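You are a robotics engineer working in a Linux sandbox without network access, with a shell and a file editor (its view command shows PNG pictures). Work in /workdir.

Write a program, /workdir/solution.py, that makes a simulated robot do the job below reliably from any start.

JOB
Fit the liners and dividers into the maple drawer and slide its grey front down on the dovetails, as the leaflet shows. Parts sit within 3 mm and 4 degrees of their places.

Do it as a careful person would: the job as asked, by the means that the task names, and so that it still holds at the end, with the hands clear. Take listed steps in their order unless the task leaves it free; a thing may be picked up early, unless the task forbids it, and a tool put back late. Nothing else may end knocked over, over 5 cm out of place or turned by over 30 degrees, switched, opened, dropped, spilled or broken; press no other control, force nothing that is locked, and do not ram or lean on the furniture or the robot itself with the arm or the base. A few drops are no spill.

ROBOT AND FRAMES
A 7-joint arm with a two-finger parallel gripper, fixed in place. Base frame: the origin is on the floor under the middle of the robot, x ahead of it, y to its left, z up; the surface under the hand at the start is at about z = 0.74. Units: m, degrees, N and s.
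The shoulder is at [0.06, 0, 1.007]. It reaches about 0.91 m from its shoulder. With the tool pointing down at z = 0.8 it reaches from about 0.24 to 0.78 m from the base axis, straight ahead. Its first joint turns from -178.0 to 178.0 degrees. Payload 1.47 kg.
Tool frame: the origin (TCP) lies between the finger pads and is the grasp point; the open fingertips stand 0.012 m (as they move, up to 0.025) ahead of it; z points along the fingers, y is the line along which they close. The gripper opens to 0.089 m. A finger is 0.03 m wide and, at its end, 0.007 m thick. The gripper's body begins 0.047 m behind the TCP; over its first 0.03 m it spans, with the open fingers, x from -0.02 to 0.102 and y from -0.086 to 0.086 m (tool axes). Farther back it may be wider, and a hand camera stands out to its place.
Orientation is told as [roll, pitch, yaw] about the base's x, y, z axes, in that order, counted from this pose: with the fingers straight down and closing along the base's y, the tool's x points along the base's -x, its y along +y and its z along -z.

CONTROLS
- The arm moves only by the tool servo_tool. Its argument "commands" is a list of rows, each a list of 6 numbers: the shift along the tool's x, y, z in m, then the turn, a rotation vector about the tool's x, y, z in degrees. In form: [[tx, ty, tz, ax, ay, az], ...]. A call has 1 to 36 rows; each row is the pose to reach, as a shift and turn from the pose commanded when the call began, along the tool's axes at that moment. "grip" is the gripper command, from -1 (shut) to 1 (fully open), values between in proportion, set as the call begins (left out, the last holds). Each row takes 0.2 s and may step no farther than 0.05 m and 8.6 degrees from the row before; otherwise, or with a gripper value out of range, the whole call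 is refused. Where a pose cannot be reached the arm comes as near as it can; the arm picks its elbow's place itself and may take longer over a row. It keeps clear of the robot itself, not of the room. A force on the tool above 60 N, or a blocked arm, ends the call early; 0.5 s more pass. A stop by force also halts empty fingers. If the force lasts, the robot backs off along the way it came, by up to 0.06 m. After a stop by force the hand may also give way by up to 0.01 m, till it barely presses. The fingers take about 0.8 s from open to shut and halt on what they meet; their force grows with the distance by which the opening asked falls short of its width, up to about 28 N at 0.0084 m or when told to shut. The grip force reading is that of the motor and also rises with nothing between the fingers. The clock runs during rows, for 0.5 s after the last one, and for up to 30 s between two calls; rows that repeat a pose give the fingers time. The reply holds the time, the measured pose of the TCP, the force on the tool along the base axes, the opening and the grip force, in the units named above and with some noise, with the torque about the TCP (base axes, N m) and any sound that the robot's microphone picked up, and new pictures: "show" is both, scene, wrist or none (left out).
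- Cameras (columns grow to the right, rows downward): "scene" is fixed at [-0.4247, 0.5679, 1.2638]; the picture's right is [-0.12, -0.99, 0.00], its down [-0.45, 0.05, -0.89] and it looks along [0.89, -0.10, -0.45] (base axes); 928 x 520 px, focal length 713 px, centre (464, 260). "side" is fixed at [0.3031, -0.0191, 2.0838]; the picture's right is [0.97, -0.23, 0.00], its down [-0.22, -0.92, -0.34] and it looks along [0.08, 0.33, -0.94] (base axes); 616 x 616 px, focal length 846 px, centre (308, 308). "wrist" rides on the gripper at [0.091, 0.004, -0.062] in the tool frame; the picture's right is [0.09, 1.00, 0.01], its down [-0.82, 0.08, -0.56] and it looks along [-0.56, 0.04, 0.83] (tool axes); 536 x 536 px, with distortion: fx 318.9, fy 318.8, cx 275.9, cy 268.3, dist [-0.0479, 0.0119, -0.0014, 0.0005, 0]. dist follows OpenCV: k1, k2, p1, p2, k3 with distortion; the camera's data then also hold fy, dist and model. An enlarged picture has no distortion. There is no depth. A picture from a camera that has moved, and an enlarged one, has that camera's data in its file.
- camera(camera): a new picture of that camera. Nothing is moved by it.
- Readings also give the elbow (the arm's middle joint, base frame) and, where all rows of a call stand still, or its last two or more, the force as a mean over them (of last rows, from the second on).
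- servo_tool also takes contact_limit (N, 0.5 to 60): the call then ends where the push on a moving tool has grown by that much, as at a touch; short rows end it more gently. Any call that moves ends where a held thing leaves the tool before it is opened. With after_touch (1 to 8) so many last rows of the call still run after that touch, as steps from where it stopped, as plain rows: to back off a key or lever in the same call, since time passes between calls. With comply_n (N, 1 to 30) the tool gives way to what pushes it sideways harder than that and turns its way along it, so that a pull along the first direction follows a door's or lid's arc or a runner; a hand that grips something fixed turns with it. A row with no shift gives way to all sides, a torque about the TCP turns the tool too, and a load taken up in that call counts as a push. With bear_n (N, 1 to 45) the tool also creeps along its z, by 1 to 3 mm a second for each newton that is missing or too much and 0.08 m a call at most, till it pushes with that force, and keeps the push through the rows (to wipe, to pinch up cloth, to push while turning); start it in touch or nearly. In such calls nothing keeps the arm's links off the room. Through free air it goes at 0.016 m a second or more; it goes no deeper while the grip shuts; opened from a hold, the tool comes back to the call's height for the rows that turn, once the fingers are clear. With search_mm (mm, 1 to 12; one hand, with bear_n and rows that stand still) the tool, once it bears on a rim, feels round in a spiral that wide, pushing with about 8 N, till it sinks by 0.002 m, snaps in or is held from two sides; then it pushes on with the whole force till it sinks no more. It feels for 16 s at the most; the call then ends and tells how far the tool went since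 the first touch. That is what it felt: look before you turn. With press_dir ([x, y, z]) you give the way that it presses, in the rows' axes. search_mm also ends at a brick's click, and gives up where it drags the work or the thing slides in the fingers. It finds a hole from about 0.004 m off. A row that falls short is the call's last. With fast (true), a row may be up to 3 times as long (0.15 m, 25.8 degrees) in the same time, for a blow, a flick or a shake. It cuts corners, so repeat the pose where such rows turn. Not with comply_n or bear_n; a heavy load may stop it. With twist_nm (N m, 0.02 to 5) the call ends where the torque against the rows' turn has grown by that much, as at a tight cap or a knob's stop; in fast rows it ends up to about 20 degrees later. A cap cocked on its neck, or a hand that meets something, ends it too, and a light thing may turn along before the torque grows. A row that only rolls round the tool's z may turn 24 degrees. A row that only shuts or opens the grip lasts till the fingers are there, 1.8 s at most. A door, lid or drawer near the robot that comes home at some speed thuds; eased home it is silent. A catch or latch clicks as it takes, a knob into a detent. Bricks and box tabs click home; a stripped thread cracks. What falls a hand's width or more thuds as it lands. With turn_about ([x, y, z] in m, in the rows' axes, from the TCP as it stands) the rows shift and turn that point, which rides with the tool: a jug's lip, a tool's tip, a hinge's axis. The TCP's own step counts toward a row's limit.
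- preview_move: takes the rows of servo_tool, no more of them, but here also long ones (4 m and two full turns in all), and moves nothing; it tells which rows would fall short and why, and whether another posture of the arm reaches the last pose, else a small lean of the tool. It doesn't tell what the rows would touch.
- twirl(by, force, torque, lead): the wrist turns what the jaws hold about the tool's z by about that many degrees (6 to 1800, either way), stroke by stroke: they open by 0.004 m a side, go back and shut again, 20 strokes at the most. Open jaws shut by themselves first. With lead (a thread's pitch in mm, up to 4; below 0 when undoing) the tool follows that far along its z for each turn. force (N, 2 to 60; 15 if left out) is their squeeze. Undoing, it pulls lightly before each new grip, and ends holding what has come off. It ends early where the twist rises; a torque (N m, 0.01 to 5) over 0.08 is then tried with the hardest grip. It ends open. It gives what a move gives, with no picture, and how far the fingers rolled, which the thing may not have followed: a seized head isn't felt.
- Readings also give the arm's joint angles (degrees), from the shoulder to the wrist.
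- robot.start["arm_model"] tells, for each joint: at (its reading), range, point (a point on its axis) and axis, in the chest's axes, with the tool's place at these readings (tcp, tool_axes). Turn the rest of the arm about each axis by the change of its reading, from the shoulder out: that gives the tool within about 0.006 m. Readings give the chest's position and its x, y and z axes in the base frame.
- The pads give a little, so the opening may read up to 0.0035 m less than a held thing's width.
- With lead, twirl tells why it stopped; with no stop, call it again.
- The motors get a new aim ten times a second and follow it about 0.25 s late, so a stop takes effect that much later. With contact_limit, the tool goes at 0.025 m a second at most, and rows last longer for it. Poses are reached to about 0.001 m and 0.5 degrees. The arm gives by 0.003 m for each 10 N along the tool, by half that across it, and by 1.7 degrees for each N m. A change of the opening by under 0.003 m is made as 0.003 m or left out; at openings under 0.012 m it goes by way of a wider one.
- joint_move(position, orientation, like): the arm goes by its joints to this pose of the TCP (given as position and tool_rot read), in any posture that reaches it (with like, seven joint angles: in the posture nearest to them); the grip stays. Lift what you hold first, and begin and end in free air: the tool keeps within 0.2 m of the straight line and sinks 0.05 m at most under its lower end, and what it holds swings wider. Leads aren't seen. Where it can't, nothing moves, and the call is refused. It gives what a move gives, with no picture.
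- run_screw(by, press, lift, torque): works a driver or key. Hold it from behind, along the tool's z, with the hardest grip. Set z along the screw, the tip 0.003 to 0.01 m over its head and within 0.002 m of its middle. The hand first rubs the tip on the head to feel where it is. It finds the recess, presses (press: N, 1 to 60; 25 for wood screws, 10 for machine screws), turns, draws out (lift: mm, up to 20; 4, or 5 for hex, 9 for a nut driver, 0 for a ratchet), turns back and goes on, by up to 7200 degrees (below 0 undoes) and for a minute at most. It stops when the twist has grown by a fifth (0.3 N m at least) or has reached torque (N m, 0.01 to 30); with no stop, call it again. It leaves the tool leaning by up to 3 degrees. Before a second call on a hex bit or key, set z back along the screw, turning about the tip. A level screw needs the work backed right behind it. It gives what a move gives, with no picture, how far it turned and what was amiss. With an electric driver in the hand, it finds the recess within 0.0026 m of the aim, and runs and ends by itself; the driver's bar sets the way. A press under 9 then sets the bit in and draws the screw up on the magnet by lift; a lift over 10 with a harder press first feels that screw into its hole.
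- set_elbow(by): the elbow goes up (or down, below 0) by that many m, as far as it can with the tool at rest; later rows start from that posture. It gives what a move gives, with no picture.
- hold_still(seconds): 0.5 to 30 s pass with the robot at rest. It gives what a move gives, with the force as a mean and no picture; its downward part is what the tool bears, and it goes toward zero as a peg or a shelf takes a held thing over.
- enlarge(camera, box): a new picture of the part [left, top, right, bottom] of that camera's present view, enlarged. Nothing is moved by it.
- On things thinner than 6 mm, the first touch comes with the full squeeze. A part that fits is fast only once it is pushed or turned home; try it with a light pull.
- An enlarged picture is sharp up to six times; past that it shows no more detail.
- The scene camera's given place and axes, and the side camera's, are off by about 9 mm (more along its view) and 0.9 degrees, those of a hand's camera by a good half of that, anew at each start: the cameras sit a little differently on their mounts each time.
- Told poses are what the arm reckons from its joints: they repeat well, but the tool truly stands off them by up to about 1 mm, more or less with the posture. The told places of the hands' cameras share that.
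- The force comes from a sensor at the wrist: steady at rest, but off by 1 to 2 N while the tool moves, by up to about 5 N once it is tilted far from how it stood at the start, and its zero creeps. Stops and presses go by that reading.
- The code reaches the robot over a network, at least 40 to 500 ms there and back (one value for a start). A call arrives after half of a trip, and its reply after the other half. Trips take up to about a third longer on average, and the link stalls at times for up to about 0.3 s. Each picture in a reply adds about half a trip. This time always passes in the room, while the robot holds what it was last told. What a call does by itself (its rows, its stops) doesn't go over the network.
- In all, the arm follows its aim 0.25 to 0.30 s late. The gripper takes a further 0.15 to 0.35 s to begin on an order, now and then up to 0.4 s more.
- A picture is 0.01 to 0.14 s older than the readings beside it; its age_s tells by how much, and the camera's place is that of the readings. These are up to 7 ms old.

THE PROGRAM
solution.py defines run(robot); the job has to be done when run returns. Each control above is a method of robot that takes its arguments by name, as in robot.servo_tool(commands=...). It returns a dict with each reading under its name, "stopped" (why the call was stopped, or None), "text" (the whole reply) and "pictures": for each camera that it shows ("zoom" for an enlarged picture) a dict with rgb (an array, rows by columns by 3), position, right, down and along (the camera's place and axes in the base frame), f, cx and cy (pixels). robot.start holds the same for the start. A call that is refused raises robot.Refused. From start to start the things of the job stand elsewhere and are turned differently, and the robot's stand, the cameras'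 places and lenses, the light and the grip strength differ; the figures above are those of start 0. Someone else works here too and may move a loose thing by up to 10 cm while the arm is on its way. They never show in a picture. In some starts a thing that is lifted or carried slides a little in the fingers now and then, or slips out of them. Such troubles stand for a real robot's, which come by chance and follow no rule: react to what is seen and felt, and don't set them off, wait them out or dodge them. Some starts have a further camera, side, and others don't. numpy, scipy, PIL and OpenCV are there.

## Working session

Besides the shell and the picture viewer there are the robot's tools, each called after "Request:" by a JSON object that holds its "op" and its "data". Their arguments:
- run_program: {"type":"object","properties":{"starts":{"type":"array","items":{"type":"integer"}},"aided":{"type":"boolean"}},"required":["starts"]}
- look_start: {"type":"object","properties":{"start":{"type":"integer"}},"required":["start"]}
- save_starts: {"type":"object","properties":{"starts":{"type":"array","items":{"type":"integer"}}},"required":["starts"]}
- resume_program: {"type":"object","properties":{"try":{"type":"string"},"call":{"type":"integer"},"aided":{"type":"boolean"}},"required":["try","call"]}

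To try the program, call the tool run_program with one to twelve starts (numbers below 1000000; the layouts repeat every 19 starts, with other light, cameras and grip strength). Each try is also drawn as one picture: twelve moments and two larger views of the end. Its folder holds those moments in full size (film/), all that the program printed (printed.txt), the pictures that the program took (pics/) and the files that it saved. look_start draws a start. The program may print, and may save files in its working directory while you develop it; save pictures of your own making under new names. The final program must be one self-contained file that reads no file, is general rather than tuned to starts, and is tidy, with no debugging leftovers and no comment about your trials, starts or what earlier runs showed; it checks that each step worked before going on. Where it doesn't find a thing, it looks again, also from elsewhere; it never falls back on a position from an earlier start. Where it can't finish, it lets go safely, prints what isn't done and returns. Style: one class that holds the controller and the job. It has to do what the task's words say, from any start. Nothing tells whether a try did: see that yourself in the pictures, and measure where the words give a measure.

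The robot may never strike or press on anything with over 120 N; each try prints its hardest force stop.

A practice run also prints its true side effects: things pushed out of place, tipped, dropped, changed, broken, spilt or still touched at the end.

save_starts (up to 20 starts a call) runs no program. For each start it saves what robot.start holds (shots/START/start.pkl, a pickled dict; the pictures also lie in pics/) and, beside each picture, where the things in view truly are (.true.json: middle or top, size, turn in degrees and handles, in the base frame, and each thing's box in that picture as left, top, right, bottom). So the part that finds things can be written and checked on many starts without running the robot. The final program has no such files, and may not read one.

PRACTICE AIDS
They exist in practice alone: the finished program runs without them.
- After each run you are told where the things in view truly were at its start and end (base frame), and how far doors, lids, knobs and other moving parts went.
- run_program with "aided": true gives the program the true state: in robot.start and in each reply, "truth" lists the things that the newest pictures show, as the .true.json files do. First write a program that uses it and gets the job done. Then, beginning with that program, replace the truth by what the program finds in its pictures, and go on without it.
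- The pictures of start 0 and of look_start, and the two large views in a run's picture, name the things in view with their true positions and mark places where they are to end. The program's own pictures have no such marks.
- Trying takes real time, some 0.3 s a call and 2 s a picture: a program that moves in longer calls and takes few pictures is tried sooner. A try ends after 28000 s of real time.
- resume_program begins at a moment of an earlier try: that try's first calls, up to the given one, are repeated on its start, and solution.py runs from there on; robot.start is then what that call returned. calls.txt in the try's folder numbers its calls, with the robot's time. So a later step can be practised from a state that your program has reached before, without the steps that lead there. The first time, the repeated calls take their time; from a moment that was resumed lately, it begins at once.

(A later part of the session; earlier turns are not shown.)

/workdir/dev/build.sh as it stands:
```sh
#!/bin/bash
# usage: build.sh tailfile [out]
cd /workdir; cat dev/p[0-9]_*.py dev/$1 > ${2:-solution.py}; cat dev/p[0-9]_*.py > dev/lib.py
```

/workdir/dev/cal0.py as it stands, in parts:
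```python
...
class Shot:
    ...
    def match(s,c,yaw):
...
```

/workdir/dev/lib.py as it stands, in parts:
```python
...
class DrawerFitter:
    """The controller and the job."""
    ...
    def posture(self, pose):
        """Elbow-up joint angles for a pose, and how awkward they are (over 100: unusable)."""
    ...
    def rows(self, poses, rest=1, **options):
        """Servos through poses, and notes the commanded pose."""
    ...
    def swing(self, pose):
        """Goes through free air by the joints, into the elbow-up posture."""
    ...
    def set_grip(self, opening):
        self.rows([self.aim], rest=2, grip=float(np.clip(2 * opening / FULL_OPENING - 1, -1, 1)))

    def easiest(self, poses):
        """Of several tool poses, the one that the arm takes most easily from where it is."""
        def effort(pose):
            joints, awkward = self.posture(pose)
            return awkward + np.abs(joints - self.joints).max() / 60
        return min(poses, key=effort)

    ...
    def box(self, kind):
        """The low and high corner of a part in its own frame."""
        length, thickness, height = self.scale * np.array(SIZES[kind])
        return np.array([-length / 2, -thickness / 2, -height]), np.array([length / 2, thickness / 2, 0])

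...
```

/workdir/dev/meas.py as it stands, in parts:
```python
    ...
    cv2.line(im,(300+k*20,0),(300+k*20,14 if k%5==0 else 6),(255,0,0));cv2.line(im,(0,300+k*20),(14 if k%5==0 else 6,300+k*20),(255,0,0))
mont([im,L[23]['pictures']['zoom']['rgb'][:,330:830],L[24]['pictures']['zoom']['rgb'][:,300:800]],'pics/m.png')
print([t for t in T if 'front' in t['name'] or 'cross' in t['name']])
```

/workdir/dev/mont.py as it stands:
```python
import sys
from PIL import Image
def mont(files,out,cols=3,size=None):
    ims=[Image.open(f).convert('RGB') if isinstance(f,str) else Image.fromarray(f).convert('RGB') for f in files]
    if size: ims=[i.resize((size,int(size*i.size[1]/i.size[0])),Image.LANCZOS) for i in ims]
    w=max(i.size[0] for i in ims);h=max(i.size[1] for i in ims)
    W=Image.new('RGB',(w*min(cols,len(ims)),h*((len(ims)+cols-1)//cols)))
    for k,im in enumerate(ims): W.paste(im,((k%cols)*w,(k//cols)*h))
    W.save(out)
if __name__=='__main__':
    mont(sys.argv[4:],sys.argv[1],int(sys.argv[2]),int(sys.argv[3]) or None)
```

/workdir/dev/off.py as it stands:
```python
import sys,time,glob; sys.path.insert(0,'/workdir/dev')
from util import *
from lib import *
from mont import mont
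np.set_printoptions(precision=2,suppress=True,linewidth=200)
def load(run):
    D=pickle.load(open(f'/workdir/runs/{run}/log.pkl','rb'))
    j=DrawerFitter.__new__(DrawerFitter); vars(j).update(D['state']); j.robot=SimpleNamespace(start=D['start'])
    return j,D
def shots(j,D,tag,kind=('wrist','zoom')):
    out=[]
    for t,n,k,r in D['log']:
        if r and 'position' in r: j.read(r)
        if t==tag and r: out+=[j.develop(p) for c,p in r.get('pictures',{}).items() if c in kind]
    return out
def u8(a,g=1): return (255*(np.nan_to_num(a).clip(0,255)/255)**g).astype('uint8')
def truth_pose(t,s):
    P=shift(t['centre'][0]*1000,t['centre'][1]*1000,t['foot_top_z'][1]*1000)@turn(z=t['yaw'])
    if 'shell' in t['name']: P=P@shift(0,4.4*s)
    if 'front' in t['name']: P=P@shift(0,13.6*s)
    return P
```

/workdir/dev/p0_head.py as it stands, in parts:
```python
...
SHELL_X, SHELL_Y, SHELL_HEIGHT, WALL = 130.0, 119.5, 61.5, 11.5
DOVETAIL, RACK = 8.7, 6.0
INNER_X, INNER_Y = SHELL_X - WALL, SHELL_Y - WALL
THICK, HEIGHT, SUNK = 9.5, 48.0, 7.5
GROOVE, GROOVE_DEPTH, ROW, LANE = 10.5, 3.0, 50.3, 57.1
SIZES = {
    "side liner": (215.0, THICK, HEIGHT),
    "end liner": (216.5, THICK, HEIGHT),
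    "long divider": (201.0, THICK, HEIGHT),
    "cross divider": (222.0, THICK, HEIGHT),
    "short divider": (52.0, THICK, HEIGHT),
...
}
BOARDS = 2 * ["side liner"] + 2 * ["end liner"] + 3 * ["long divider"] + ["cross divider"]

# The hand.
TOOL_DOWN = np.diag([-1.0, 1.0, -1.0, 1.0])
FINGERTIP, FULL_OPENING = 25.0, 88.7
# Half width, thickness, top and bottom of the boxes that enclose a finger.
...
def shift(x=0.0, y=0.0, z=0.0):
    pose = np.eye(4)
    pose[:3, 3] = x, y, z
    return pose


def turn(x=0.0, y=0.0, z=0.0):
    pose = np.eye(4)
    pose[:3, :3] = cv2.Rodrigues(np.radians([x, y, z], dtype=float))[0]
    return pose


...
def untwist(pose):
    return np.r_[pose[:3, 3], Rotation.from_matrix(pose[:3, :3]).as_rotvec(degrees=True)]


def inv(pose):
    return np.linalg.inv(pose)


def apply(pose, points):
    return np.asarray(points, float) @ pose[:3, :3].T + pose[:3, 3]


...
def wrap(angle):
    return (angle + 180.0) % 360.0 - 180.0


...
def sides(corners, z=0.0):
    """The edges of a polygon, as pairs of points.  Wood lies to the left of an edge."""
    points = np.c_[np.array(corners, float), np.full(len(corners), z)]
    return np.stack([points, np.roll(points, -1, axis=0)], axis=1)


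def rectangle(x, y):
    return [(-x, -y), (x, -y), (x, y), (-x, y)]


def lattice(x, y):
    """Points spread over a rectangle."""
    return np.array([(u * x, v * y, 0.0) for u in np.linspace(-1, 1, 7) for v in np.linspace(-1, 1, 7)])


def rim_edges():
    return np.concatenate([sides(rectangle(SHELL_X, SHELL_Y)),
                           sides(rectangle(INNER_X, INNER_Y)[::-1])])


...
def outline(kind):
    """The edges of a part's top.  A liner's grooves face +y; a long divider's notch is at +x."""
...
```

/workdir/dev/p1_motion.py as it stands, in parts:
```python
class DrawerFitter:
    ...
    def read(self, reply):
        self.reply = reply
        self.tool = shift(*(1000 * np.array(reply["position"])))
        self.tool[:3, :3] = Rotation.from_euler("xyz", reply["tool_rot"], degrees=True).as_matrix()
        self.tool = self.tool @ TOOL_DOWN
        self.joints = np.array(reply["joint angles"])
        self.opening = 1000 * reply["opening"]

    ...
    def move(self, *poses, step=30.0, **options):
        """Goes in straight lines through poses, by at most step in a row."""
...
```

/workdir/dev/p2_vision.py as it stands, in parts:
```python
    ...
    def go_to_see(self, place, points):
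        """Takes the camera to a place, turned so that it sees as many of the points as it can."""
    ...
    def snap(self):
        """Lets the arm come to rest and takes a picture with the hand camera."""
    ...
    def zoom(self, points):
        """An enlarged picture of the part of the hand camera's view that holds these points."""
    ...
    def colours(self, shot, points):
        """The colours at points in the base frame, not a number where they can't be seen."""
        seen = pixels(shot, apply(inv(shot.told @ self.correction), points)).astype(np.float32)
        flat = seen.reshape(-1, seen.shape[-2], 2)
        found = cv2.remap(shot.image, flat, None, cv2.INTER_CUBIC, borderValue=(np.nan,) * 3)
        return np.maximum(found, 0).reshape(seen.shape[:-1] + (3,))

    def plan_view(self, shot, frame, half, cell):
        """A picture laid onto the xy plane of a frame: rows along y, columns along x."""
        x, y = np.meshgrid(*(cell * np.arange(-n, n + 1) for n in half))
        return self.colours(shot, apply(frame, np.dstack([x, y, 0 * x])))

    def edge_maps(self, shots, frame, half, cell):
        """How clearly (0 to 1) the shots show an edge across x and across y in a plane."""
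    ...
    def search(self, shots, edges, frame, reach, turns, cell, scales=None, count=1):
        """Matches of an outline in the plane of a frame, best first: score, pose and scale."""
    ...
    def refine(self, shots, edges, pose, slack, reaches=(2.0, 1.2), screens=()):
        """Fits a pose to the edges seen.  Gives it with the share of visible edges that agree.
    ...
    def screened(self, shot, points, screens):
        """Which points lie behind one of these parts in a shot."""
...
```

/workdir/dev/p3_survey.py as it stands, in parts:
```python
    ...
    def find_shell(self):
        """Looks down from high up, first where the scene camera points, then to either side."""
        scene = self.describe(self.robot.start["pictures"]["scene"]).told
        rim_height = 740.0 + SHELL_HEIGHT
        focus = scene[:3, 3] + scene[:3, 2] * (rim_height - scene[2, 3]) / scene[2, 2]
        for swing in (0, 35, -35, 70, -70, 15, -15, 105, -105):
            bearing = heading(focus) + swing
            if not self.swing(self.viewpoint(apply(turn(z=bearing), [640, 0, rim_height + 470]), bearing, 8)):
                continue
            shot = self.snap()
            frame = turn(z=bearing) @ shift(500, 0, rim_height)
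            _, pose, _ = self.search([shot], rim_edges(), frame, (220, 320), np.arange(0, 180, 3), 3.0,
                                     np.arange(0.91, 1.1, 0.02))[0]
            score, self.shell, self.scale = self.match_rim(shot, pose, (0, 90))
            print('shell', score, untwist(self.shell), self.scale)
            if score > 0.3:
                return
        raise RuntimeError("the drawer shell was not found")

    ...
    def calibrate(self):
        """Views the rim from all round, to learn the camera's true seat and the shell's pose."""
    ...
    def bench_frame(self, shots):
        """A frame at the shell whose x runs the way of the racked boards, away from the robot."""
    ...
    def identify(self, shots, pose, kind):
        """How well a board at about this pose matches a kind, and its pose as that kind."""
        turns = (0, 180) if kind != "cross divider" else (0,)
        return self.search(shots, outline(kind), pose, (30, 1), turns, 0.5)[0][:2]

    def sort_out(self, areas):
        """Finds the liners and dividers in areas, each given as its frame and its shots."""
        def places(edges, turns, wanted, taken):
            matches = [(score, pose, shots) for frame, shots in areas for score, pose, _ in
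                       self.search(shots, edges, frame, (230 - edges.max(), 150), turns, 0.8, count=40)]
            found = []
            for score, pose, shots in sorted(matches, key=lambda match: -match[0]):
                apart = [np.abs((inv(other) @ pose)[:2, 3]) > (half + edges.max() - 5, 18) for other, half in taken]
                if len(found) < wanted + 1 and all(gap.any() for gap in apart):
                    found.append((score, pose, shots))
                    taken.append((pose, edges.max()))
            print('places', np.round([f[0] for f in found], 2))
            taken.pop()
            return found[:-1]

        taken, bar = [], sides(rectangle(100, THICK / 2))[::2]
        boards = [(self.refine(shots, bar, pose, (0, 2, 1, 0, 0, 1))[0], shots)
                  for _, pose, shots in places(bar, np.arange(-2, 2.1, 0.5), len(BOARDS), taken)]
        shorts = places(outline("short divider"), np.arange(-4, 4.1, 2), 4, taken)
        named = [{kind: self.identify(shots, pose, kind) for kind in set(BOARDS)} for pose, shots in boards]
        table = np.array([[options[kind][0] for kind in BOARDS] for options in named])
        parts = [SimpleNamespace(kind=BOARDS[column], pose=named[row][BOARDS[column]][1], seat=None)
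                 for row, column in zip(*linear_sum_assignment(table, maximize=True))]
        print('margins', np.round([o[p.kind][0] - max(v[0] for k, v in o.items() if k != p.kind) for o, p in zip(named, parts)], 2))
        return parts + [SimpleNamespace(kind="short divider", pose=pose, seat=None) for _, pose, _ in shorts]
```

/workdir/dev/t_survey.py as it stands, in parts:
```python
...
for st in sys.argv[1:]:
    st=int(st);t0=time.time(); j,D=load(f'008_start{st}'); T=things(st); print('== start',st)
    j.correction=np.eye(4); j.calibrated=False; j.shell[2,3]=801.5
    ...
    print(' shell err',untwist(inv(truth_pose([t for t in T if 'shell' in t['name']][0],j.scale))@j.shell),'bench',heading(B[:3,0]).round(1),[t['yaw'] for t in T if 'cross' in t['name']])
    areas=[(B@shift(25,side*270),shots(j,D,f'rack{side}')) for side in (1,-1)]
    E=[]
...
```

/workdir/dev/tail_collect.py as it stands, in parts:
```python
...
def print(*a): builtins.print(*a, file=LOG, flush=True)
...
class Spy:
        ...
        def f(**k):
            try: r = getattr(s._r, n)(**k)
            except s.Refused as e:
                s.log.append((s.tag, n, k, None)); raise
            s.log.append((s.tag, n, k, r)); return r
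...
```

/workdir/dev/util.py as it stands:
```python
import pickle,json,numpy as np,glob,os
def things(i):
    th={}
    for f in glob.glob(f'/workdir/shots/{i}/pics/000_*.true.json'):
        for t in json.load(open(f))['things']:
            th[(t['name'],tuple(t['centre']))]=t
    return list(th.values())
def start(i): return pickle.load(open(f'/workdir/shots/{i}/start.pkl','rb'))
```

```bash
cd /workdir; python - <<'E'
import re
s=open('dev/p3_survey.py').read()
a=s.index('    def sort_out')
s=s[:a]+'''    def unbroken(self, shots, pose):
        """The clearness of a board's long edges over the stretch where they are least clear."""
        across = self.edge_maps(shots, pose, (110, 7), 0.8 * self.scale)[1]
        profile = across[:3].max(axis=0) + across[-3:].max(axis=0)
        return np.convolve(profile, np.ones(30) / 60, "valid").min()

    def sort_out(self, areas):
        """Finds the liners and dividers in areas, each given as its frame and its shots."""
        def places(edges, turns, wanted, taken=()):
            matches = [(score, pose, shots) for frame, shots in areas for score, pose, _ in
                       self.search(shots, edges, frame, (230 - edges.max(), 150), turns, 0.8, count=40)]
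            found, taken = [], [(pose, 100) for pose, _ in taken]
            for score, pose, shots in sorted(matches, key=lambda match: -match[0]):
                apart = [np.abs((inv(other) @ pose)[:2, 3]) > (half + edges.max() - 5, 18) for other, half in taken]
                if len(found) < wanted and all(gap.any() for gap in apart):
                    found.append((pose, shots))
                    taken.append((pose, edges.max()))
                    print(round(score, 2), end=' ')
            return found

        bar = sides(rectangle(100, THICK / 2))[::2]
        boards = [(self.refine(shots, bar, pose, (0, 2, 1, 0, 0, 1))[0], shots)
                  for pose, shots in places(bar, np.arange(-2, 2.1, 0.5), len(BOARDS) + 3)]
        print('\\n', np.round([self.unbroken(shots, pose) for pose, shots in boards], 2))
        boards = sorted(boards, key=lambda board: -self.unbroken(board[1], board[0]))[:len(BOARDS)]
        shorts = places(outline("short divider"), np.arange(-4, 4.1, 2), 5, boards)[:4]
        named = [{kind: self.identify(shots, pose, kind) for kind in set(BOARDS)} for pose, shots in boards]
        table = np.array([[options[kind][0] for kind in BOARDS] for options in named])
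        parts = [SimpleNamespace(kind=BOARDS[column], pose=named[row][BOARDS[column]][1], seat=None)
                 for row, column in zip(*linear_sum_assignment(table, maximize=True))]
        print('margins', np.round([o[p.kind][0] - max(v[0] for k, v in o.items() if k != p.kind) for o, p in zip(named, parts)], 2))
        return parts + [SimpleNamespace(kind="short divider", pose=pose, seat=None) for pose, _ in shorts]
'''
open('dev/p3_survey.py','w').write(s)
E
dev/build.sh tail_collect.py; python dev/t_survey.py 0 8 1 3 6 10 11 13 16 17
```

```text
== start 0
cal [0.62 0.52 0.55 0.5  0.55 0.49 0.53 0.49] [  0.96  -3.94  -2.67   0.4    0.08   0.44 404.77 444.27 803.46 -39.91   1.03] 643 0.1565400258445376
dovetails [0.36 0.07]
 shell err [-0.75 -0.88 -0.54  0.    0.    0.09] bench 40.9 [-139.0]
0.81 0.8 0.77 0.75 0.69 0.6 0.54 0.53 0.5 0.45 0.39 
 [0.79 0.81 0.79 0.75 0.81 0.6  0.61 0.55 0.56 0.26 0.37]
0.77 0.65 0.61 0.55 0.5 margins [ 0.25  0.09  0.09  0.09  0.07 -0.1   0.09  0.09]
 max err [  9.69 108.71   1.5  179.24] q 0.6 sunk 7.69 0.39 16
== start 8
cal [0.5  0.45 0.47 0.46 0.48 0.44 0.45 0.46] [ -1.11  -0.69  -9.26  -0.18  -0.44   0.46 335.98 405.57 807.74  50.2    0.99] 659 0.15881370510747872
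dovetails [0.4  0.07]
 shell err [ 0.8   0.27 -1.27  0.    0.    0.2 ] bench 38.1 [38.0]
0.77 0.75 0.73 0.7 0.62 0.6 0.57 0.53 0.51 0.39 0.39 
 [0.79 0.77 0.73 0.74 0.64 0.56 0.59 0.35 0.55 0.38 0.56]
0.75 0.56 0.48 0.44 0.42 margins [ 0.07  0.08  0.19  0.07  0.09  0.12 -0.11  0.13]
 max err [ 36.84 161.43   2.93   0.24] q 0.55 sunk 7.04 1.02 16
== start 1
cal [0.55 0.53 0.46 0.53 0.48 0.5  0.46 0.55] [ -2.21  -4.44   1.04  -0.36   0.05   0.38 389.79 348.6  793.25 -61.2    0.96] 721 0.15162204492261463
dovetails [0.13 0.04]
 shell err [-0.05 -1.01 -0.75  0.    0.   -0.2 ] bench 37.1 [37.0]
0.76 0.76 0.75 0.71 0.6 0.58 0.57 0.51 0.47 0.33 0.32 
 [0.77 0.78 0.79 0.75 0.67 0.58 0.58 0.64 0.27 0.35 0.28]
0.79 0.71 0.63 0.58 0.44 margins [0.1  0.24 0.12 0.11 0.11 0.11 0.11 0.13]
 max err [0.39 0.83 0.58 0.42] q 0.95 sunk 7.57 0.23 17
== start 3
cal [0.52 0.5  0.49 0.5  0.5  0.54 0.46 0.5 ] [ -3.59  -3.25  -0.34   0.26  -0.08   0.13 406.96 282.31 796.7   99.04   1.  ] 680 0.12883417921597654
dovetails [0.21 0.03]
 shell err [-0.05 -0.29 -0.3   0.    0.    0.04] bench 15.5 [-165.0]
0.73 0.73 0.71 0.7 0.59 0.57 0.54 0.54 0.51 0.39 0.34 
 [0.75 0.75 0.72 0.71 0.56 0.74 0.44 0.53 0.42 0.55 0.3 ]
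0.66 0.52 0.5 0.47 0.45 margins [ 0.08  0.07  0.1   0.12  0.21  0.11 -0.1   0.05]
 max err [ 40.02 124.76   1.98 179.93] q 0.56 sunk 7.48 0.9 17
== start 6
cal [0.57 0.5  0.52 0.47 0.51 0.49 0.55 0.51] [ -4.83   1.33   5.77  -0.03  -0.17   0.12 411.3  -30.59 800.99 174.02   1.01] 640 0.13413918564472577
dovetails [ 0.44 -0.02]
 shell err [ 0.22  0.21 -1.01  0.    0.    0.02] bench -11.5 [169.0]
0.8 0.78 0.75 0.72 0.62 0.6 0.58 0.49 0.46 0.37 0.34 
 [0.77 0.82 0.82 0.76 0.71 0.63 0.6  0.37 0.52 0.29 0.27]
0.77 0.69 0.59 0.56 0.53 margins [0.25 0.11 0.1  0.11 0.14 0.13 0.13 0.05]
 max err [0.71 0.57 1.28 0.69] q 0.99 sunk 6.91 0.44 18
== start 10
cal [0.54 0.48 0.49 0.48 0.46 0.52 0.49 0.49] [  2.42  -0.64  -0.8   -0.74  -0.62  -0.52 442.76 251.99 808.59  98.18   1.  ] 662 0.15015794039889038
dovetails [ 0.39 -0.05]
 shell err [-0.41 -0.08 -0.41  0.    0.    0.18] bench 13.9 [13.0]
0.78 0.76 0.73 0.66 0.63 0.6 0.58 0.55 0.54 0.38 0.35 
 [0.77 0.78 0.75 0.65 0.63 0.56 0.62 0.41 0.63 0.28 0.37]
0.67 0.66 0.63 0.62 0.46 margins [0.06 0.07 0.21 0.07 0.1  0.12 0.1  0.12]
 max err [1.25 0.94 1.15 0.63] q 0.97 sunk 7.38 0.47 17
== start 11
cal [0.61 0.59 0.53 0.55 0.53 0.54 0.5  0.55] [ -0.26  -1.55  -7.57  -0.07   0.46   0.13 350.9  311.1  788.55 -46.12   0.96] 688 0.170121866864423
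dovetails [0.36 0.05]
 shell err [-0.22  0.   -1.45  0.    0.   -0.12] bench 37.8 [-143.0]
0.75 0.73 0.72 0.69 0.65 0.59 0.59 0.58 0.54 0.37 0.35 
 [0.8  0.77 0.7  0.78 0.8  0.62 0.64 0.41 0.55 0.24 0.33]
0.76 0.71 0.6 0.59 0.47 margins [0.23 0.12 0.07 0.11 0.14 0.11 0.12 0.13]
 max err [0.42 0.97 1.18 0.45] q 0.97 sunk 7.52 0.19 17
== start 13
cal [0.52 0.48 0.49 0.49 0.46 0.51 0.47 0.49] [  -1.22   -2.52   -5.32    0.09   -0.11   -0.66  388.01  228.53  796.38 -142.64    1.  ] 676 0.1641472909240462
dovetails [0.52 0.01]
 shell err [ 0.48 -0.44 -0.62  0.    0.    0.36] bench 31.2 [-149.0]
0.76 0.71 0.69 0.68 0.68 0.59 0.59 0.56 0.5 0.42 0.4 
 [0.78 0.71 0.65 0.75 0.78 0.6  0.55 0.57 0.6  0.53 0.33]
0.75 0.72 0.64 0.59 0.42 margins [0.22 0.09 0.1  0.02 0.05 0.08 0.11 0.1 ]
 max err [0.56 1.53 1.03 0.46] q 0.96 sunk 6.89 0.3 17
== start 16
cal [0.51 0.51 0.47 0.51 0.49 0.52 0.52 0.54] [ -8.05  -2.21  11.07   0.22  -0.09  -0.46 418.69 -34.41 799.69 171.02   1.03] 683 0.12499412665169357
dovetails [0.36 0.02]
 shell err [ 0.61  0.03 -0.31  0.    0.    0.02] bench -12.9 [167.0]
0.76 0.75 0.75 0.71 0.62 0.59 0.57 0.56 0.54 0.46 0.38 
 [0.75 0.78 0.73 0.76 0.6  0.56 0.59 0.5  0.47 0.63 0.47]
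0.76 0.68 0.58 0.54 0.54 margins [ 0.08  0.21  0.09  0.08 -0.09  0.1   0.13  0.05]
 max err [ 33.95  89.22   0.63 179.69] q 0.64 sunk 7.35 0.2 17
== start 17
cal [0.52 0.42 0.46 0.44 0.43 0.45 0.47 0.46] [  -1.5    -3.48  -10.15   -0.36    0.03    0.04  214.89  469.29  806.03 -134.16    0.98] 646 0.1446184051904882
dovetails [ 0.23 -0.03]
 shell err [ 0.66  0.33 -0.97  0.    0.   -0.16] bench 57.6 [-122.0]
0.73 0.72 0.68 0.67 0.6 0.58 0.54 0.54 0.54 0.46 0.45 
 [0.77 0.76 0.73 0.76 0.65 0.55 0.68 0.5  0.57 0.19 0.19]
0.77 0.66 0.6 0.54 0.54 margins [ 0.22  0.09  0.1   0.09 -0.11  0.14  0.08  0.11]
 max err [ 85.15 585.87   0.53 179.61] q 0.82 sunk 7.19 0.24 18
```

```bash
cd /workdir; cat > dev/t2.py <<'E'
import sys; sys.path.insert(0,'dev')
from off import *
ims=[]
for st in (0,8,17):
    j,D=load(f'008_start{st}'); T=things(st); B=j.bench
    for side in (1,-1):
        F=B@shift(25,side*270); sh=shots(j,D,f'rack{side}')
        bar = sides(rectangle(100, THICK / 2))[::2]
        M=j.search(sh,bar,F,(130,150),(0,),0.8,count=14)
        m=j.edge_maps(sh,F,(260,190),0.8)
        im=np.dstack([m[0],m[1],m[1]])*255; im=np.ascontiguousarray(im.astype('uint8'))
        for sc,P,_ in M:
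            if sc>0.42:
                x,y=(inv(F)@P)[:2,3]/0.8+(260,190)
                cv2.putText(im,'%.2f'%sc,(int(x+128),int(y+4)),0,0.4,(255,255,0))
        ims.append(im)
mont(ims,'pics/m.png',2)
E
python dev/t2.py
```

```text
(no output)
```

View /workdir/pics/m.png

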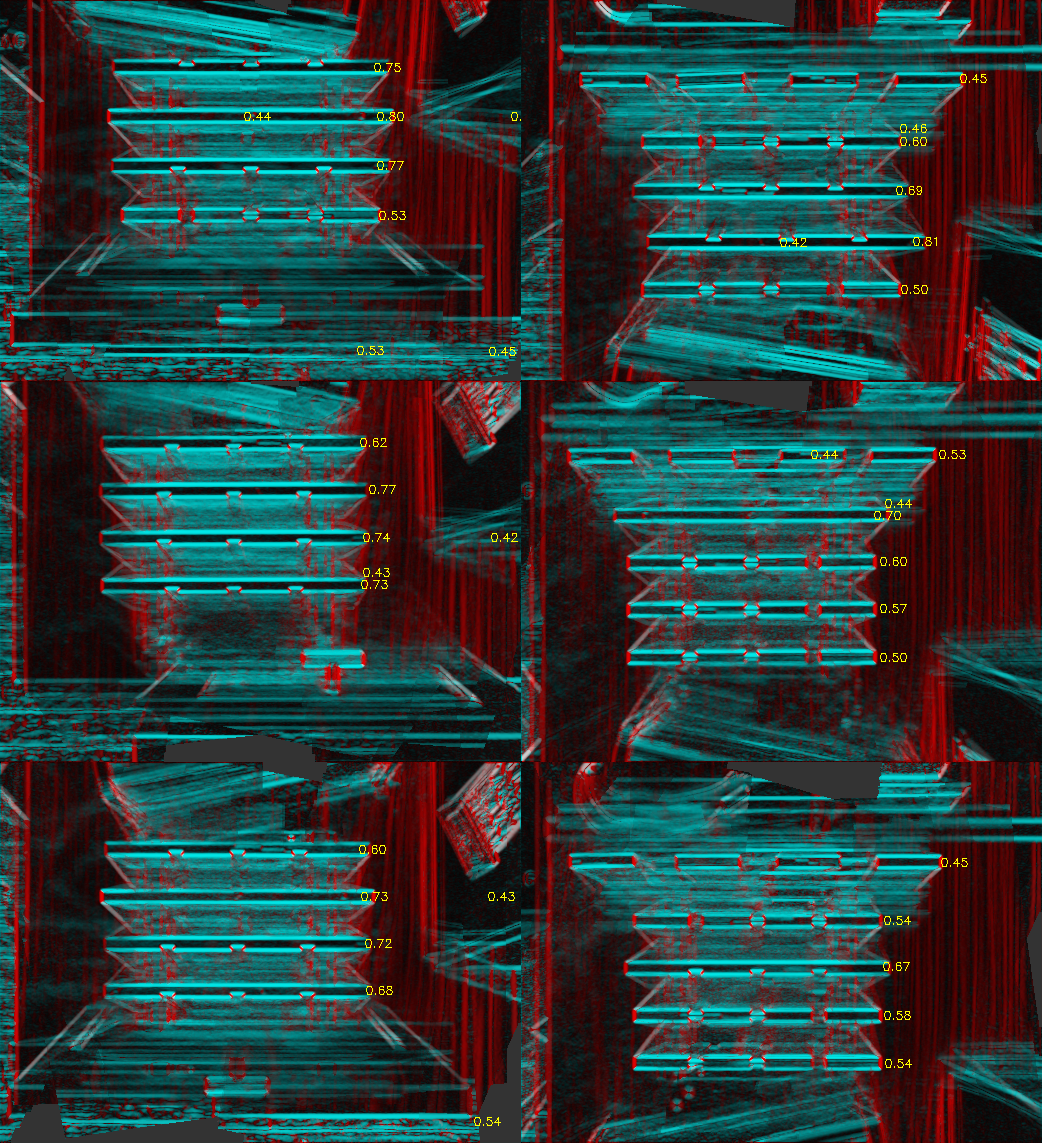

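```bash
cd /workdir; python - <<'E'
s=open('dev/p3_survey.py').read()
a=s.index('    def unbroken'); b=s.index('    def sort_out')
s=s[:a]+s[b:]
s=s.replace('''        print('\\n', np.round([self.unbroken(shots, pose) for pose, shots in boards], 2))
        boards = sorted(boards, key=lambda board: -self.unbroken(board[1], board[0]))[:len(BOARDS)]
        shorts = places(outline("short divider"), np.arange(-4, 4.1, 2), 5, boards)[:4]
''','').replace('len(BOARDS) + 3','len(BOARDS) + 4')
s=s.replace('''        return parts + [''','''        print('best', table.max(1).round(2))
        shorts = places(outline("short divider"), np.arange(-4, 4.1, 2), 5, parts)[:4]
        return parts + [''').replace("[(pose, 100) for pose, _ in taken]","[(part.pose, 100) for part in taken]")
open('dev/p3_survey.py','w').write(s)
E
dev/build.sh tail_collect.py; python dev/t_survey.py 0 8 1 3 6 10 11 13 16 17 | grep -v "^cal\|dovet\|shell err"
```

```text
== start 0
0.81 0.8 0.77 0.75 0.69 0.6 0.54 0.53 0.5 0.45 0.39 0.26 margins [ 0.09  0.25  0.09  0.07  0.09  0.09 -0.1   0.11]
best [0.79 0.78 0.75 0.73 0.7  0.66 0.35 0.61 0.59 0.46 0.34 0.22]
0.77 0.65 0.61 0.55 0.46  max err [1.09 1.4  0.64 0.65] q 0.97 sunk 7.58 0.22 17
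== start 8
0.77 0.75 0.73 0.7 0.62 0.6 0.57 0.53 0.51 0.39 0.39 0.3 margins [ 0.07  0.08  0.07  0.19  0.09  0.13  0.12 -0.1 ]
best [0.68 0.69 0.68 0.67 0.63 0.67 0.66 0.48 0.58 0.32 0.36 0.18]
0.75 0.64 0.59 0.59 0.42  max err [0.86 0.91 1.3  0.41] q 0.95 sunk 7.61 0.21 16
== start 1
0.76 0.76 0.75 0.71 0.6 0.58 0.57 0.51 0.47 0.33 0.32 0.3 margins [0.12 0.24 0.1  0.11 0.11 0.13 0.11 0.11]
best [0.75 0.77 0.76 0.74 0.69 0.69 0.68 0.59 0.43 0.24 0.25 0.27]
0.79 0.71 0.63 0.58 0.44  max err [0.39 0.83 0.58 0.42] q 0.95 sunk 7.57 0.23 15
== start 3
0.73 0.73 0.71 0.7 0.59 0.57 0.54 0.54 0.51 0.39 0.34 0.32 margins [ 0.07  0.08  0.12  0.21  0.11  0.1  -0.1   0.05]
best [0.69 0.68 0.7  0.66 0.66 0.59 0.49 0.57 0.57 0.32 0.27 0.26]
0.69 0.66 0.64 0.63 0.45  max err [1.31 0.99 1.58 0.54] q 0.93 sunk 7.7 0.37 17
== start 6
0.8 0.78 0.75 0.72 0.62 0.6 0.58 0.49 0.46 0.37 0.34 0.32 margins [ 0.1   0.25  0.11  0.11  0.14  0.13  0.13 -0.11]
best [0.78 0.76 0.75 0.74 0.67 0.7  0.7  0.49 0.55 0.3  0.27 0.32]
0.77 0.69 0.59 0.56 0.53  max err [0.71 0.57 1.28 0.69] q 0.99 sunk 6.91 0.44 17
== start 10
0.78 0.76 0.73 0.66 0.63 0.6 0.58 0.55 0.54 0.38 0.35 0.33 margins [ 0.07  0.06  0.21  0.07  0.12  0.12  0.1  -0.12]
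best [0.73 0.74 0.68 0.69 0.67 0.67 0.62 0.51 0.63 0.31 0.3  0.27]
0.67 0.66 0.63 0.62 0.46  max err [1.25 0.94 1.15 0.63] q 0.97 sunk 7.38 0.47 16
== start 11
0.75 0.73 0.72 0.69 0.65 0.59 0.59 0.58 0.54 0.37 0.35 0.33 margins [ 0.12  0.11  0.14  0.07  0.23  0.12  0.11 -0.16]
best [0.76 0.77 0.79 0.72 0.71 0.68 0.69 0.58 0.7  0.3  0.3  0.32]
0.76 0.71 0.6 0.59 0.47  max err [0.42 0.97 1.18 0.45] q 0.97 sunk 7.52 0.19 16
== start 13
0.76 0.71 0.69 0.68 0.68 0.59 0.59 0.56 0.5 0.42 0.4 0.35 margins [ 0.09  0.02  0.05  0.1   0.22  0.11 -0.13  0.1 ]
best [0.73 0.63 0.72 0.7  0.69 0.68 0.55 0.66 0.58 0.32 0.34 0.31]
0.75 0.72 0.64 0.59 0.42  max err [0.56 1.53 1.03 0.46] q 0.96 sunk 6.89 0.3 15
== start 16
0.76 0.75 0.75 0.71 0.62 0.59 0.57 0.56 0.54 0.46 0.38 0.27 margins [ 0.09  0.08  0.08  0.21  0.1   0.05  0.13 -0.12]
best [0.74 0.73 0.73 0.68 0.69 0.6  0.64 0.51 0.66 0.35 0.31 0.25]
0.76 0.68 0.58 0.5 0.42  max err [1.14 0.48 0.45 0.41] q 0.9 sunk 7.45 0.19 17
== start 17
0.73 0.72 0.68 0.67 0.6 0.58 0.54 0.54 0.54 0.46 0.45 0.33 margins [ 0.22  0.09  0.09  0.1   0.14  0.11 -0.11  0.11]
best [0.71 0.68 0.7  0.67 0.66 0.63 0.43 0.63 0.61 0.31 0.42 0.25]
0.77 0.66 0.6 0.54 0.48  max err [0.75 0.94 0.62 0.9 ] q 0.96 sunk 7.25 0.29 18
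```

```bash
cd /workdir; python - <<'E'
s=open('dev/p3_survey.py').read()
a=s.index('    def sort_out')
s=s[:a]+'''    def sort_out(self, areas):
        """Finds the parts in areas, each given as its frame and its shots."""
        def places(edges, turns, wanted, taken=()):
            matches = [(score, pose, shots) for frame, shots in areas for score, pose, _ in
                       self.search(shots, edges, frame, (230 - edges.max(), 150), turns, 0.8, count=40)]
            found, taken = [], [(pose, 100) for _, pose, _ in taken]
            for _, pose, shots in sorted(matches, key=lambda match: -match[0]):
                apart = [np.abs((inv(other) @ pose)[:2, 3]) > (half + edges.max() - 5, 18) for other, half in taken]
                if len(found) < wanted and all(gap.any() for gap in apart):
                    found.append((pose, shots))
                    taken.append((pose, edges.max()))
            return found

        bar, named, table = sides(rectangle(100, THICK / 2))[::2], [], []
        for pose, shots in places(bar, np.arange(-2, 2.1, 0.5), len(BOARDS) + 4):
            pose = self.refine(shots, bar, pose, (0, 2, 1, 0, 0, 1))[0]
            options = {kind: self.identify(shots, pose, kind) for kind in set(BOARDS)}
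            best = max(options, key=lambda kind: options[kind][0])
            agree = self.refine(shots, outline(best), options[best][1], (2, 2, 2, 0, 0, 2))[1]
            named.append([(kind, options[kind][1], shots) for kind in BOARDS])
            table.append([options[kind][0] + agree for kind in BOARDS])
        found = [named[row][column] for row, column in zip(*linear_sum_assignment(table, maximize=True))]
        found += [("short divider", *place)
                  for place in places(outline("short divider"), np.arange(-4, 4.1, 2), 4, found)]
        top = (SIZES["front"][2] - HEIGHT) * self.scale
        fronts = [(*self.search(shots, outline("front"), frame @ shift(z=top - lower), (130, 150),
                                np.arange(-3, 3.1, 0.5), 1.2)[0][:2], shots)
                  for frame, shots in areas for lower in (0, RACK)]
        print('fronts', np.round([f[0] for f in fronts], 2), 'table', np.max(table, 1).round(2))
        found.append(("front", *max(fronts, key=lambda match: match[0])[1:]))
        parts = []
        for kind, pose, shots in found:
            pose, agree = self.refine(shots, outline(kind), pose, (2, 2, 2, 0, 0, 2), (3.0, 2.0, 1.2))
            parts.append(SimpleNamespace(kind=kind, pose=pose, agree=agree, seat=None))
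        return parts

    def survey(self):
        """Finds the shell and all parts."""
        self.move(shift(z=max(0, 1120 - self.aim[2, 3])) @ self.aim, grip=-0.9)
        overview = self.find_shell()
        self.bench = self.bench_frame([overview, self.calibrate()[0]]) @ shift(25)
        areas = []
        for side in (1, -1):
            frame, shots = self.bench @ shift(y=270 * side), []
            for x, y in ((-25, -70), (25, -15), (-25, 40), (25, 95)):
                if self.go_to_see(apply(frame, [x, side * y, 230]), apply(frame, lattice(150, 100))):
                    shots += [self.snap(), self.zoom(apply(frame, lattice(125, 100)))]
            areas.append((frame, shots))
        self.parts = self.sort_out(areas)
        front = self.parts[-1]
        front.pose = self.orient_front([shot for _, shots in areas for shot in shots], front.pose)

    def orient_front(self, shots, pose):
        """The front's pose, turned so that its black handle is at -y."""
        def contrast(frame):
            bar = np.array([[(x + dx, *HANDLE[1:]) for x in np.linspace(-12, 12, 9)] for dx in (0, -45, 45)])
            points, ratios = apply(frame, bar * self.scale), []
            for shot in shots:
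                light = np.log(self.colours(shot, points).mean(axis=(1, 2)) + 20)
                if np.isfinite(light).all() and not self.screened(shot, points, [("front", frame)]).any():
                    ratios.append(light[1:].min() - light[0])
            print('handle', np.round(ratios, 2))
            return np.mean(ratios) if ratios else 0.2
        return max((pose, pose @ turn(z=180)), key=contrast)

'''
s=s.replace('''            if score > 0.3:
                return
''','''            if score > 0.3:
                return shot
''')
open('dev/p3_survey.py','w').write(s)
s=open('dev/p0_head.py').read()
s=s.replace('BOARDS = 2','HANDLE = (23.0, -31.0, -50.6)\nBOARDS = 2')
open('dev/p0_head.py','w').write(s)
E
cat > dev/t_survey.py <<'E'
import sys; sys.path.insert(0,'dev')
from off import *
ims=[]
for st in sys.argv[1:]:
    st=int(st);t0=time.time(); j,D=load(f'008_start{st}'); T=things(st); print('== start',st)
    B=j.bench
    areas=[(B@shift(25,side*270),shots(j,D,f'rack{side}')) for side in (1,-1)]
    E=[]; parts=j.sort_out(areas)
    parts[-1].pose=j.orient_front(areas[0][1]+areas[1][1],parts[-1].pose)
    for p in parts:
        P,q=p.pose,p.agree
        t=min([t for t in T if p.kind in t['name']],key=lambda t:np.linalg.norm(np.array(t['centre'])*1000-P[:3,3]))
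        e=untwist(inv(truth_pose(t,j.scale))@P)
        if 'cross' in p.kind or 'short' in p.kind: e[5]=wrap(2*e[5])/2
        E.append(np.r_[e[[0,1,2,5]],q,j.shell[2,3]-P[2,3]])
    E=np.array(E);print(' max err',abs(E[:-1]).max(0)[:4],'q',E[:-1,4].min().round(2),'front',E[-1],round(time.time()-t0))
    for k in (4,6):
        ims.append(u8(j.plan_view(areas[0][1][k],parts[-1].pose@shift(0,-20*j.scale,-50.6*j.scale),(200,120),0.25*j.scale),0.7))
mont(ims,'pics/m.png',2)
E
dev/build.sh tail_collect.py; python dev/t_survey.py 0 8 1 13
```

```text
== start 0
fronts [0.73 0.45 0.27 0.32] table [1.79 1.78 1.75 1.71 1.7  1.64 0.98 1.58 1.58 1.27 0.89 0.71]
handle [-0.39 -0.44 -0.28 -0.3  -0.17 -0.17 -0.03 -0.03]
handle [1.06 1.07 1.04 1.12]
 max err [1.09 1.4  0.64 0.65] q 0.97 front [  2.29  -0.94   0.37  -0.09   0.99 -46.91] 20
== start 8
fronts [0.46 0.63 0.26 0.31] table [1.67 1.68 1.66 1.66 1.61 1.67 1.63 1.37 1.53 0.85 1.05 0.71]
handle [0.9  1.02 0.49 0.52 1.08 1.04]
handle [-0.1]
 max err [0.86 0.9  1.3  0.47] q 0.95 front [  1.02   0.32  -0.9    0.23   1.   -39.37] 20
== start 1
fronts [0.68 0.4  0.24 0.22] table [1.75 1.77 1.76 1.74 1.68 1.68 1.67 1.57 1.29 0.81 0.59 0.91]
handle [-0.57 -0.64 -0.59 -0.62 -0.25 -0.25 -0.   -0.03]
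handle [1.46 1.46 1.31 1.42]
 max err [0.39 0.83 0.57 0.42] q 0.95 front [ -0.4   -0.29  -0.03   0.05   1.   -43.72] 16
== start 13
fronts [0.57 0.31 0.25 0.26] table [1.72 1.62 1.72 1.7  1.67 1.67 1.48 1.64 1.56 0.87 0.99 0.95]
handle [-0.28 -0.3  -0.06 -0.04  0.03  0.07]
handle [1.05 1.03 1.03 1.22]
 max err [0.58 1.53 1.02 0.46] q 0.96 front [ -0.54  -0.53   0.2    0.57   1.   -46.82] 16
```

View /workdir/pics/m.png

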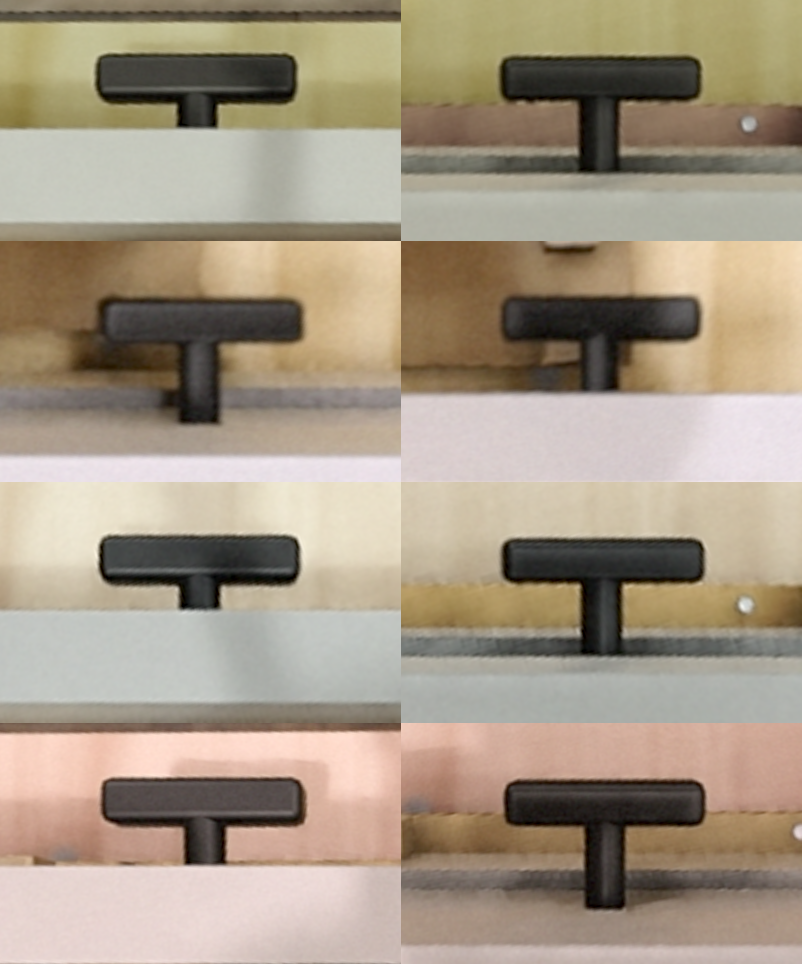

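```bash
cd /workdir; python - <<'E'
s=open('dev/p0_head.py').read()
s=s.replace('HANDLE = (23.0, -31.0, -50.6)','HANDLE = (25.0, -30.5, -50.6)')
s=s.replace('''
# The hand.
''','''
# The leaflet's steps: the kind of part, and its x, y and heading in the shell.
STEPS = (
    ("side liner", THICK / 2 - INNER_X, 0, -90), ("side liner", INNER_X - THICK / 2, 0, 90),
    ("end liner", 0, THICK / 2 - INNER_Y, 0), ("end liner", 0, INNER_Y - THICK / 2, 180),
    ("long divider", -LANE, 0, 90), ("long divider", 0, 0, 90), ("long divider", LANE, 0, 90),
    ("cross divider", 0, ROW, 0),
    ("short divider", -1.5 * LANE, 0, 0), ("short divider", -0.5 * LANE, -ROW, 0),
    ("short divider", 0.5 * LANE, 0, 0), ("short divider", 1.5 * LANE, -ROW, 0),
    ("front", 0, -SHELL_Y - 9.3, 0),
)

# The hand.
''')
open('dev/p0_head.py','w').write(s)
E
cat > dev/p4_job.py <<'E'
    # Watching the drawer

    def overhead(self, pose):
        """The pose straight above, at the height at which things are carried."""
        return shift(z=self.shell[2, 3] + 135 - pose[2, 3]) @ pose

    def travel(self, pose):
        """Rises to the carrying height and goes over to a pose."""
        if self.aim[2, 3] < self.overhead(self.aim)[2, 3] - 1:
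            self.move(self.overhead(self.aim))
        if not self.swing(pose):
            raise RuntimeError("the arm could not get there")

    def fitted(self):
        return [part for part in self.parts if part.seat is not None]

    def free_edges(self, part):
        """The edges of a fitted part that neither a wall nor another part abuts."""
        edges = outline(part.kind)
        middle = edges.mean(axis=1)
        free = np.abs(middle[:, 0]) < SIZES[part.kind][0] / 2 - 1
        return edges[free & ((middle[:, 1] > 0) | ("liner" not in part.kind))]

    def drawer_edges(self):
        return np.concatenate([rim_edges()] + [apply(part.seat, self.free_edges(part) * self.scale) / self.scale
                                               for part in self.fitted()])

    def inspect(self):
        """Measures from above where the shell stands and where the fitted parts stand in it."""
        self.move(self.overhead(self.aim))
        self.go_to_see(apply(self.shell, [0, 0, 250]), apply(self.shell, lattice(145, 135)))
        shots = [self.snap()]
        shots += [self.zoom(apply(self.shell @ shift(x, y), lattice(72, 68))) for x, y in rectangle(68, 62)]
        before = self.shell
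        self.shell, agree = self.refine(shots, rim_edges(), self.shell, (3, 3, 0, 0, 0, 2), (4.0, 2.0, 1.2))
        print('inspect', untwist(inv(before) @ self.shell), agree)
        for part in self.fitted():
            pose, agree = self.refine(shots, self.free_edges(part), self.shell @ part.seat, (1, 1, 0, 0, 0, 0.5))
            part.seat = inv(self.shell) @ pose
            print('   ', part.kind, untwist(inv(part.planned) @ part.seat), agree)

    def seat_for(self, kind, planned):
        """The planned seat, moved as the parts have moved whose grooves hold it."""
        crossings = []
        for part in self.fitted():
            other = inv(planned) @ part.planned
            half, other_half = self.box(kind)[1][0], self.box(part.kind)[1][0]
            if abs(other[1, 0]) > 0.9 and abs(other[0, 3]) < half + THICK and abs(other[1, 3]) < other_half:
                point = [other[0, 3], 0, 0]
                moved = apply(inv(planned) @ part.seat @ inv(other), point) - point
                crossings.append((point[0], *moved[:2]))
        if not crossings:
            return planned
        at, along, across = np.transpose(crossings)
        slope = np.polyfit(at, across, 1)[0]
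        across = across - slope * at
        return planned @ shift((along.max() + along.min()) / 2, (across.max() + across.min()) / 2) @ turn(z=np.degrees(slope))

    # Taking a part

    def choose(self, kind, seat):
        """A loose part of this kind, the tool's pose on it, and its seat the better way round."""
        offset = {"cross divider": LANE / 2 * self.scale, "short divider": 0, "front": 0}.get(kind, 26)
        flips = (0, 180) if kind in ("cross divider", "short divider") else (0,)
        options = [(part, turn(z=way) @ TOOL_DOWN @ shift(offset, 0, 22 - FINGERTIP), seat @ turn(z=flip))
                   for part in self.parts if part.kind == kind and part.seat is None
                   for way in (0, 180) for flip in flips]

        def awkward(option):
            part, hold, seat = option
            return sum(self.posture(pose)[1] + self.posture(self.overhead(pose))[1]
                       for pose in (part.pose @ hold, self.shell @ seat @ hold))
        return min(options, key=awkward)

    def feel(self, pose, rest=3):
        """Goes to a nearby pose and gives the force and torque at rest there."""
        self.rows([pose], rest=rest)
        return np.r_[self.reply.get("mean force", self.reply["contact_force"]), self.reply["ft_torque"]]

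    def pick(self, part, hold):
        thickness = 2 * self.box(part.kind)[1][1]
        self.travel(self.overhead(part.pose @ hold))
        self.set_grip(thickness + 8)
        for k in range(2):
            before = part.pose
            part.pose, agree = self.refine([self.snap()], outline(part.kind), part.pose, (3, 3, 0.3, 0, 0, 2), (3.0, 2.0, 1.2))
            print(' look', untwist(inv(before) @ part.pose), agree)
            self.move(shift(z=36) @ part.pose @ hold)
        ok = self.move(part.pose @ hold, step=3, contact_limit=5)
        print(' down', ok, self.reply['stopped'], self.feel(self.aim))
        self.set_grip(0)
        print(' shut', self.opening, self.reply['grasp_force'], self.feel(self.aim), self.opening)
        self.move(shift(z=30) @ self.aim, step=6)
        self.move(self.overhead(self.aim))
        self.held = inv(hold)

    def align(self, part):
        """Looks at the held part and at the drawer in one view."""
        shots = [self.snap()]
        before = self.held, self.shell
        half = self.box(part.kind)[1][0]
        near = self.zoom(apply(self.tool @ shift(55, 0, self.held[2, 3]), lattice(40, 10)))
        pose, agree = self.refine(shots + [near], outline(part.kind), self.tool @ self.held, (2, 1, 2, 0, 1, 0.3), (2.0, 1.2, 0.6))
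        self.held = inv(self.tool) @ pose
        self.shell, agree2 = self.refine(shots, self.drawer_edges(), self.shell, (2, 2, 0.3, 0, 0, 1), (2.5, 1.2), [(part.kind, pose)])
        print(' align: held', untwist(inv(before[0]) @ self.held), round(agree, 2), 'shell', untwist(inv(before[1]) @ self.shell), round(agree2, 2), self.opening)

    def insert(self, part, seat):
        height = HEIGHT * self.scale + (SUNK * self.scale if part.kind == "side liner" else 0)
        if part.kind == "front":
            height = SHELL_HEIGHT * self.scale

        def tool(up):
            return self.shell @ seat @ shift(z=up) @ inv(self.held)
        self.travel(self.overhead(tool(0)))
        self.align(part)
        self.move(tool(height + 12))
        self.move(tool(height + 4))
        self.align(part)
        zero = self.feel(tool(height + 2))
        for up in (1, 0, -1, -2, -3, -5):
            f = self.feel(tool(height + up)) - zero
            print('  probe', up, f)
            if f[2] > 1.5:
                raise RuntimeError("blocked")
        ok = self.move(tool(3), step=1.5, contact_limit=5)
        print('  slide', ok, self.reply['stopped'])
        if not ok:
            raise RuntimeError("stuck")
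        for up in (2, 1, 0, -1, -2, -3, -4):
            f = self.feel(tool(up)) - zero
            print('  floor', up, f)
            if f[2] > 1.5:
                break
        self.set_grip(2 * self.box(part.kind)[1][1] + 6)
        self.held = None
        self.move(shift(z=40) @ self.aim, step=10)

    def push_home(self, seat):
        """Slides a standing liner against its wall with the fingers' edges, low down."""
        face = self.shell @ seat @ shift(0, THICK / 2 * self.scale + 16, FINGERTIP + 3 - HEIGHT * self.scale)
        home = self.easiest([face @ turn(z=way) @ TOOL_DOWN for way in (90, -90)])

        def tool(gap):
            return shift(*(gap * face[:3, 1])) @ home
        self.travel(self.overhead(tool(26)))
        self.set_grip(60)
        self.move(shift(z=55) @ tool(26))
        self.move(tool(26), step=4, contact_limit=6)
        zero = self.feel(self.aim)
        self.move(tool(3), step=2)
        for gap in (2, 1, 0, -1, -2, -3):
            f = self.feel(tool(gap)) - zero
            print('  push', gap, f[:3] @ face[:3, :3])
        self.snap()
        self.move(tool(8), step=4)

    def fit(self, kind, x, y, yaw):
        top = (SIZES["front"][2] - SHELL_HEIGHT if kind == "front" else -SUNK) * self.scale
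        part, hold, planned = self.choose(kind, shift(x * self.scale, y * self.scale, top) @ turn(z=yaw))
        seat = self.seat_for(kind, planned)
        print('==', kind, untwist(inv(planned) @ seat), 'from', untwist(inv(self.bench) @ part.pose))
        self.pick(part, hold)
        self.insert(part, seat @ shift(y=19 if "liner" in kind else 0))
        if "liner" in kind:
            self.push_home(planned)
        part.seat, part.planned = seat, planned
        self.inspect()
E
cat > dev/spy.py <<'E'


import pickle, time, os, builtins, traceback, copy
LOG = open('log.txt', 'w')
def print(*a): builtins.print(*a, file=LOG, flush=True)
np.set_printoptions(precision=2, suppress=True, linewidth=200)
def STATE(j): return copy.deepcopy({k: v for k, v in vars(j).items() if k not in ('robot', 'reply', 'lens', 'mounts')})
class Spy:
    def __init__(s, r): s._r = r; s.start = r.start; s.Refused = r.Refused; s.log = []; s.j = None; s.out = open('log.pkl', 'wb'); pickle.dump(r.start, s.out); s.n = 0
    def __getattr__(s, n):
        def f(**k):
            tag = '/'.join(fr.name for fr in traceback.extract_stack()[:-1] if hasattr(DrawerFitter, fr.name))
            st = STATE(s.j) if s.j else None
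            try: r = getattr(s._r, n)(**k)
            except s.Refused as e:
                print('REFUSED', tag, n, str(e)[:150]); pickle.dump((tag, n, k, None, st), s.out); s.n += 1; raise
            pickle.dump((tag, n, k, r, st), s.out); s.out.flush(); s.n += 1
            return r
        return f
E
cat > dev/tail_a.py <<'E'
def run(robot):
    spy = Spy(robot); j = spy.j = DrawerFitter(spy)
    try:
        j.survey()
        for step in STEPS:
            print('call', spy.n, 't', j.reply['time'])
            j.fit(*step)
    except Exception:
        print(traceback.format_exc()[-600:])
E
cat > dev/build.sh <<'E'
#!/bin/bash
cd /workdir; cat dev/p[0-9]_*.py dev/spy.py dev/$1 > ${2:-solution.py}; cat dev/p[0-9]_*.py > dev/lib.py
E
dev/build.sh tail_a.py; python - <<'E'
import sys; sys.path.insert(0,'/workdir/dev')
from off import *
# which kind stands next to the front in each layout
for i in range(19):
    T=things(i); F=[t for t in T if 'front' in t['name'] and 'rack' not in t['name']][0]
    B=[t for t in T if 'liner' in t['name'] or 'long' in t['name'] or 'cross' in t['name']]
    print(i,min(B,key=lambda t:np.linalg.norm(np.array(t['centre'])-F['centre']))['name'],end='; ')
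E
```

```text
0 long divider; 1 end liner; 2 side liner; 3 side liner; 4 end liner; 5 end liner; 6 end liner; 7 end liner; 8 side liner; 9 side liner; 10 long divider; 11 cross divider; 12 end liner; 13 cross divider; 14 side liner; 15 side liner; 16 cross divider; 17 end liner; 18 long divider; 
```

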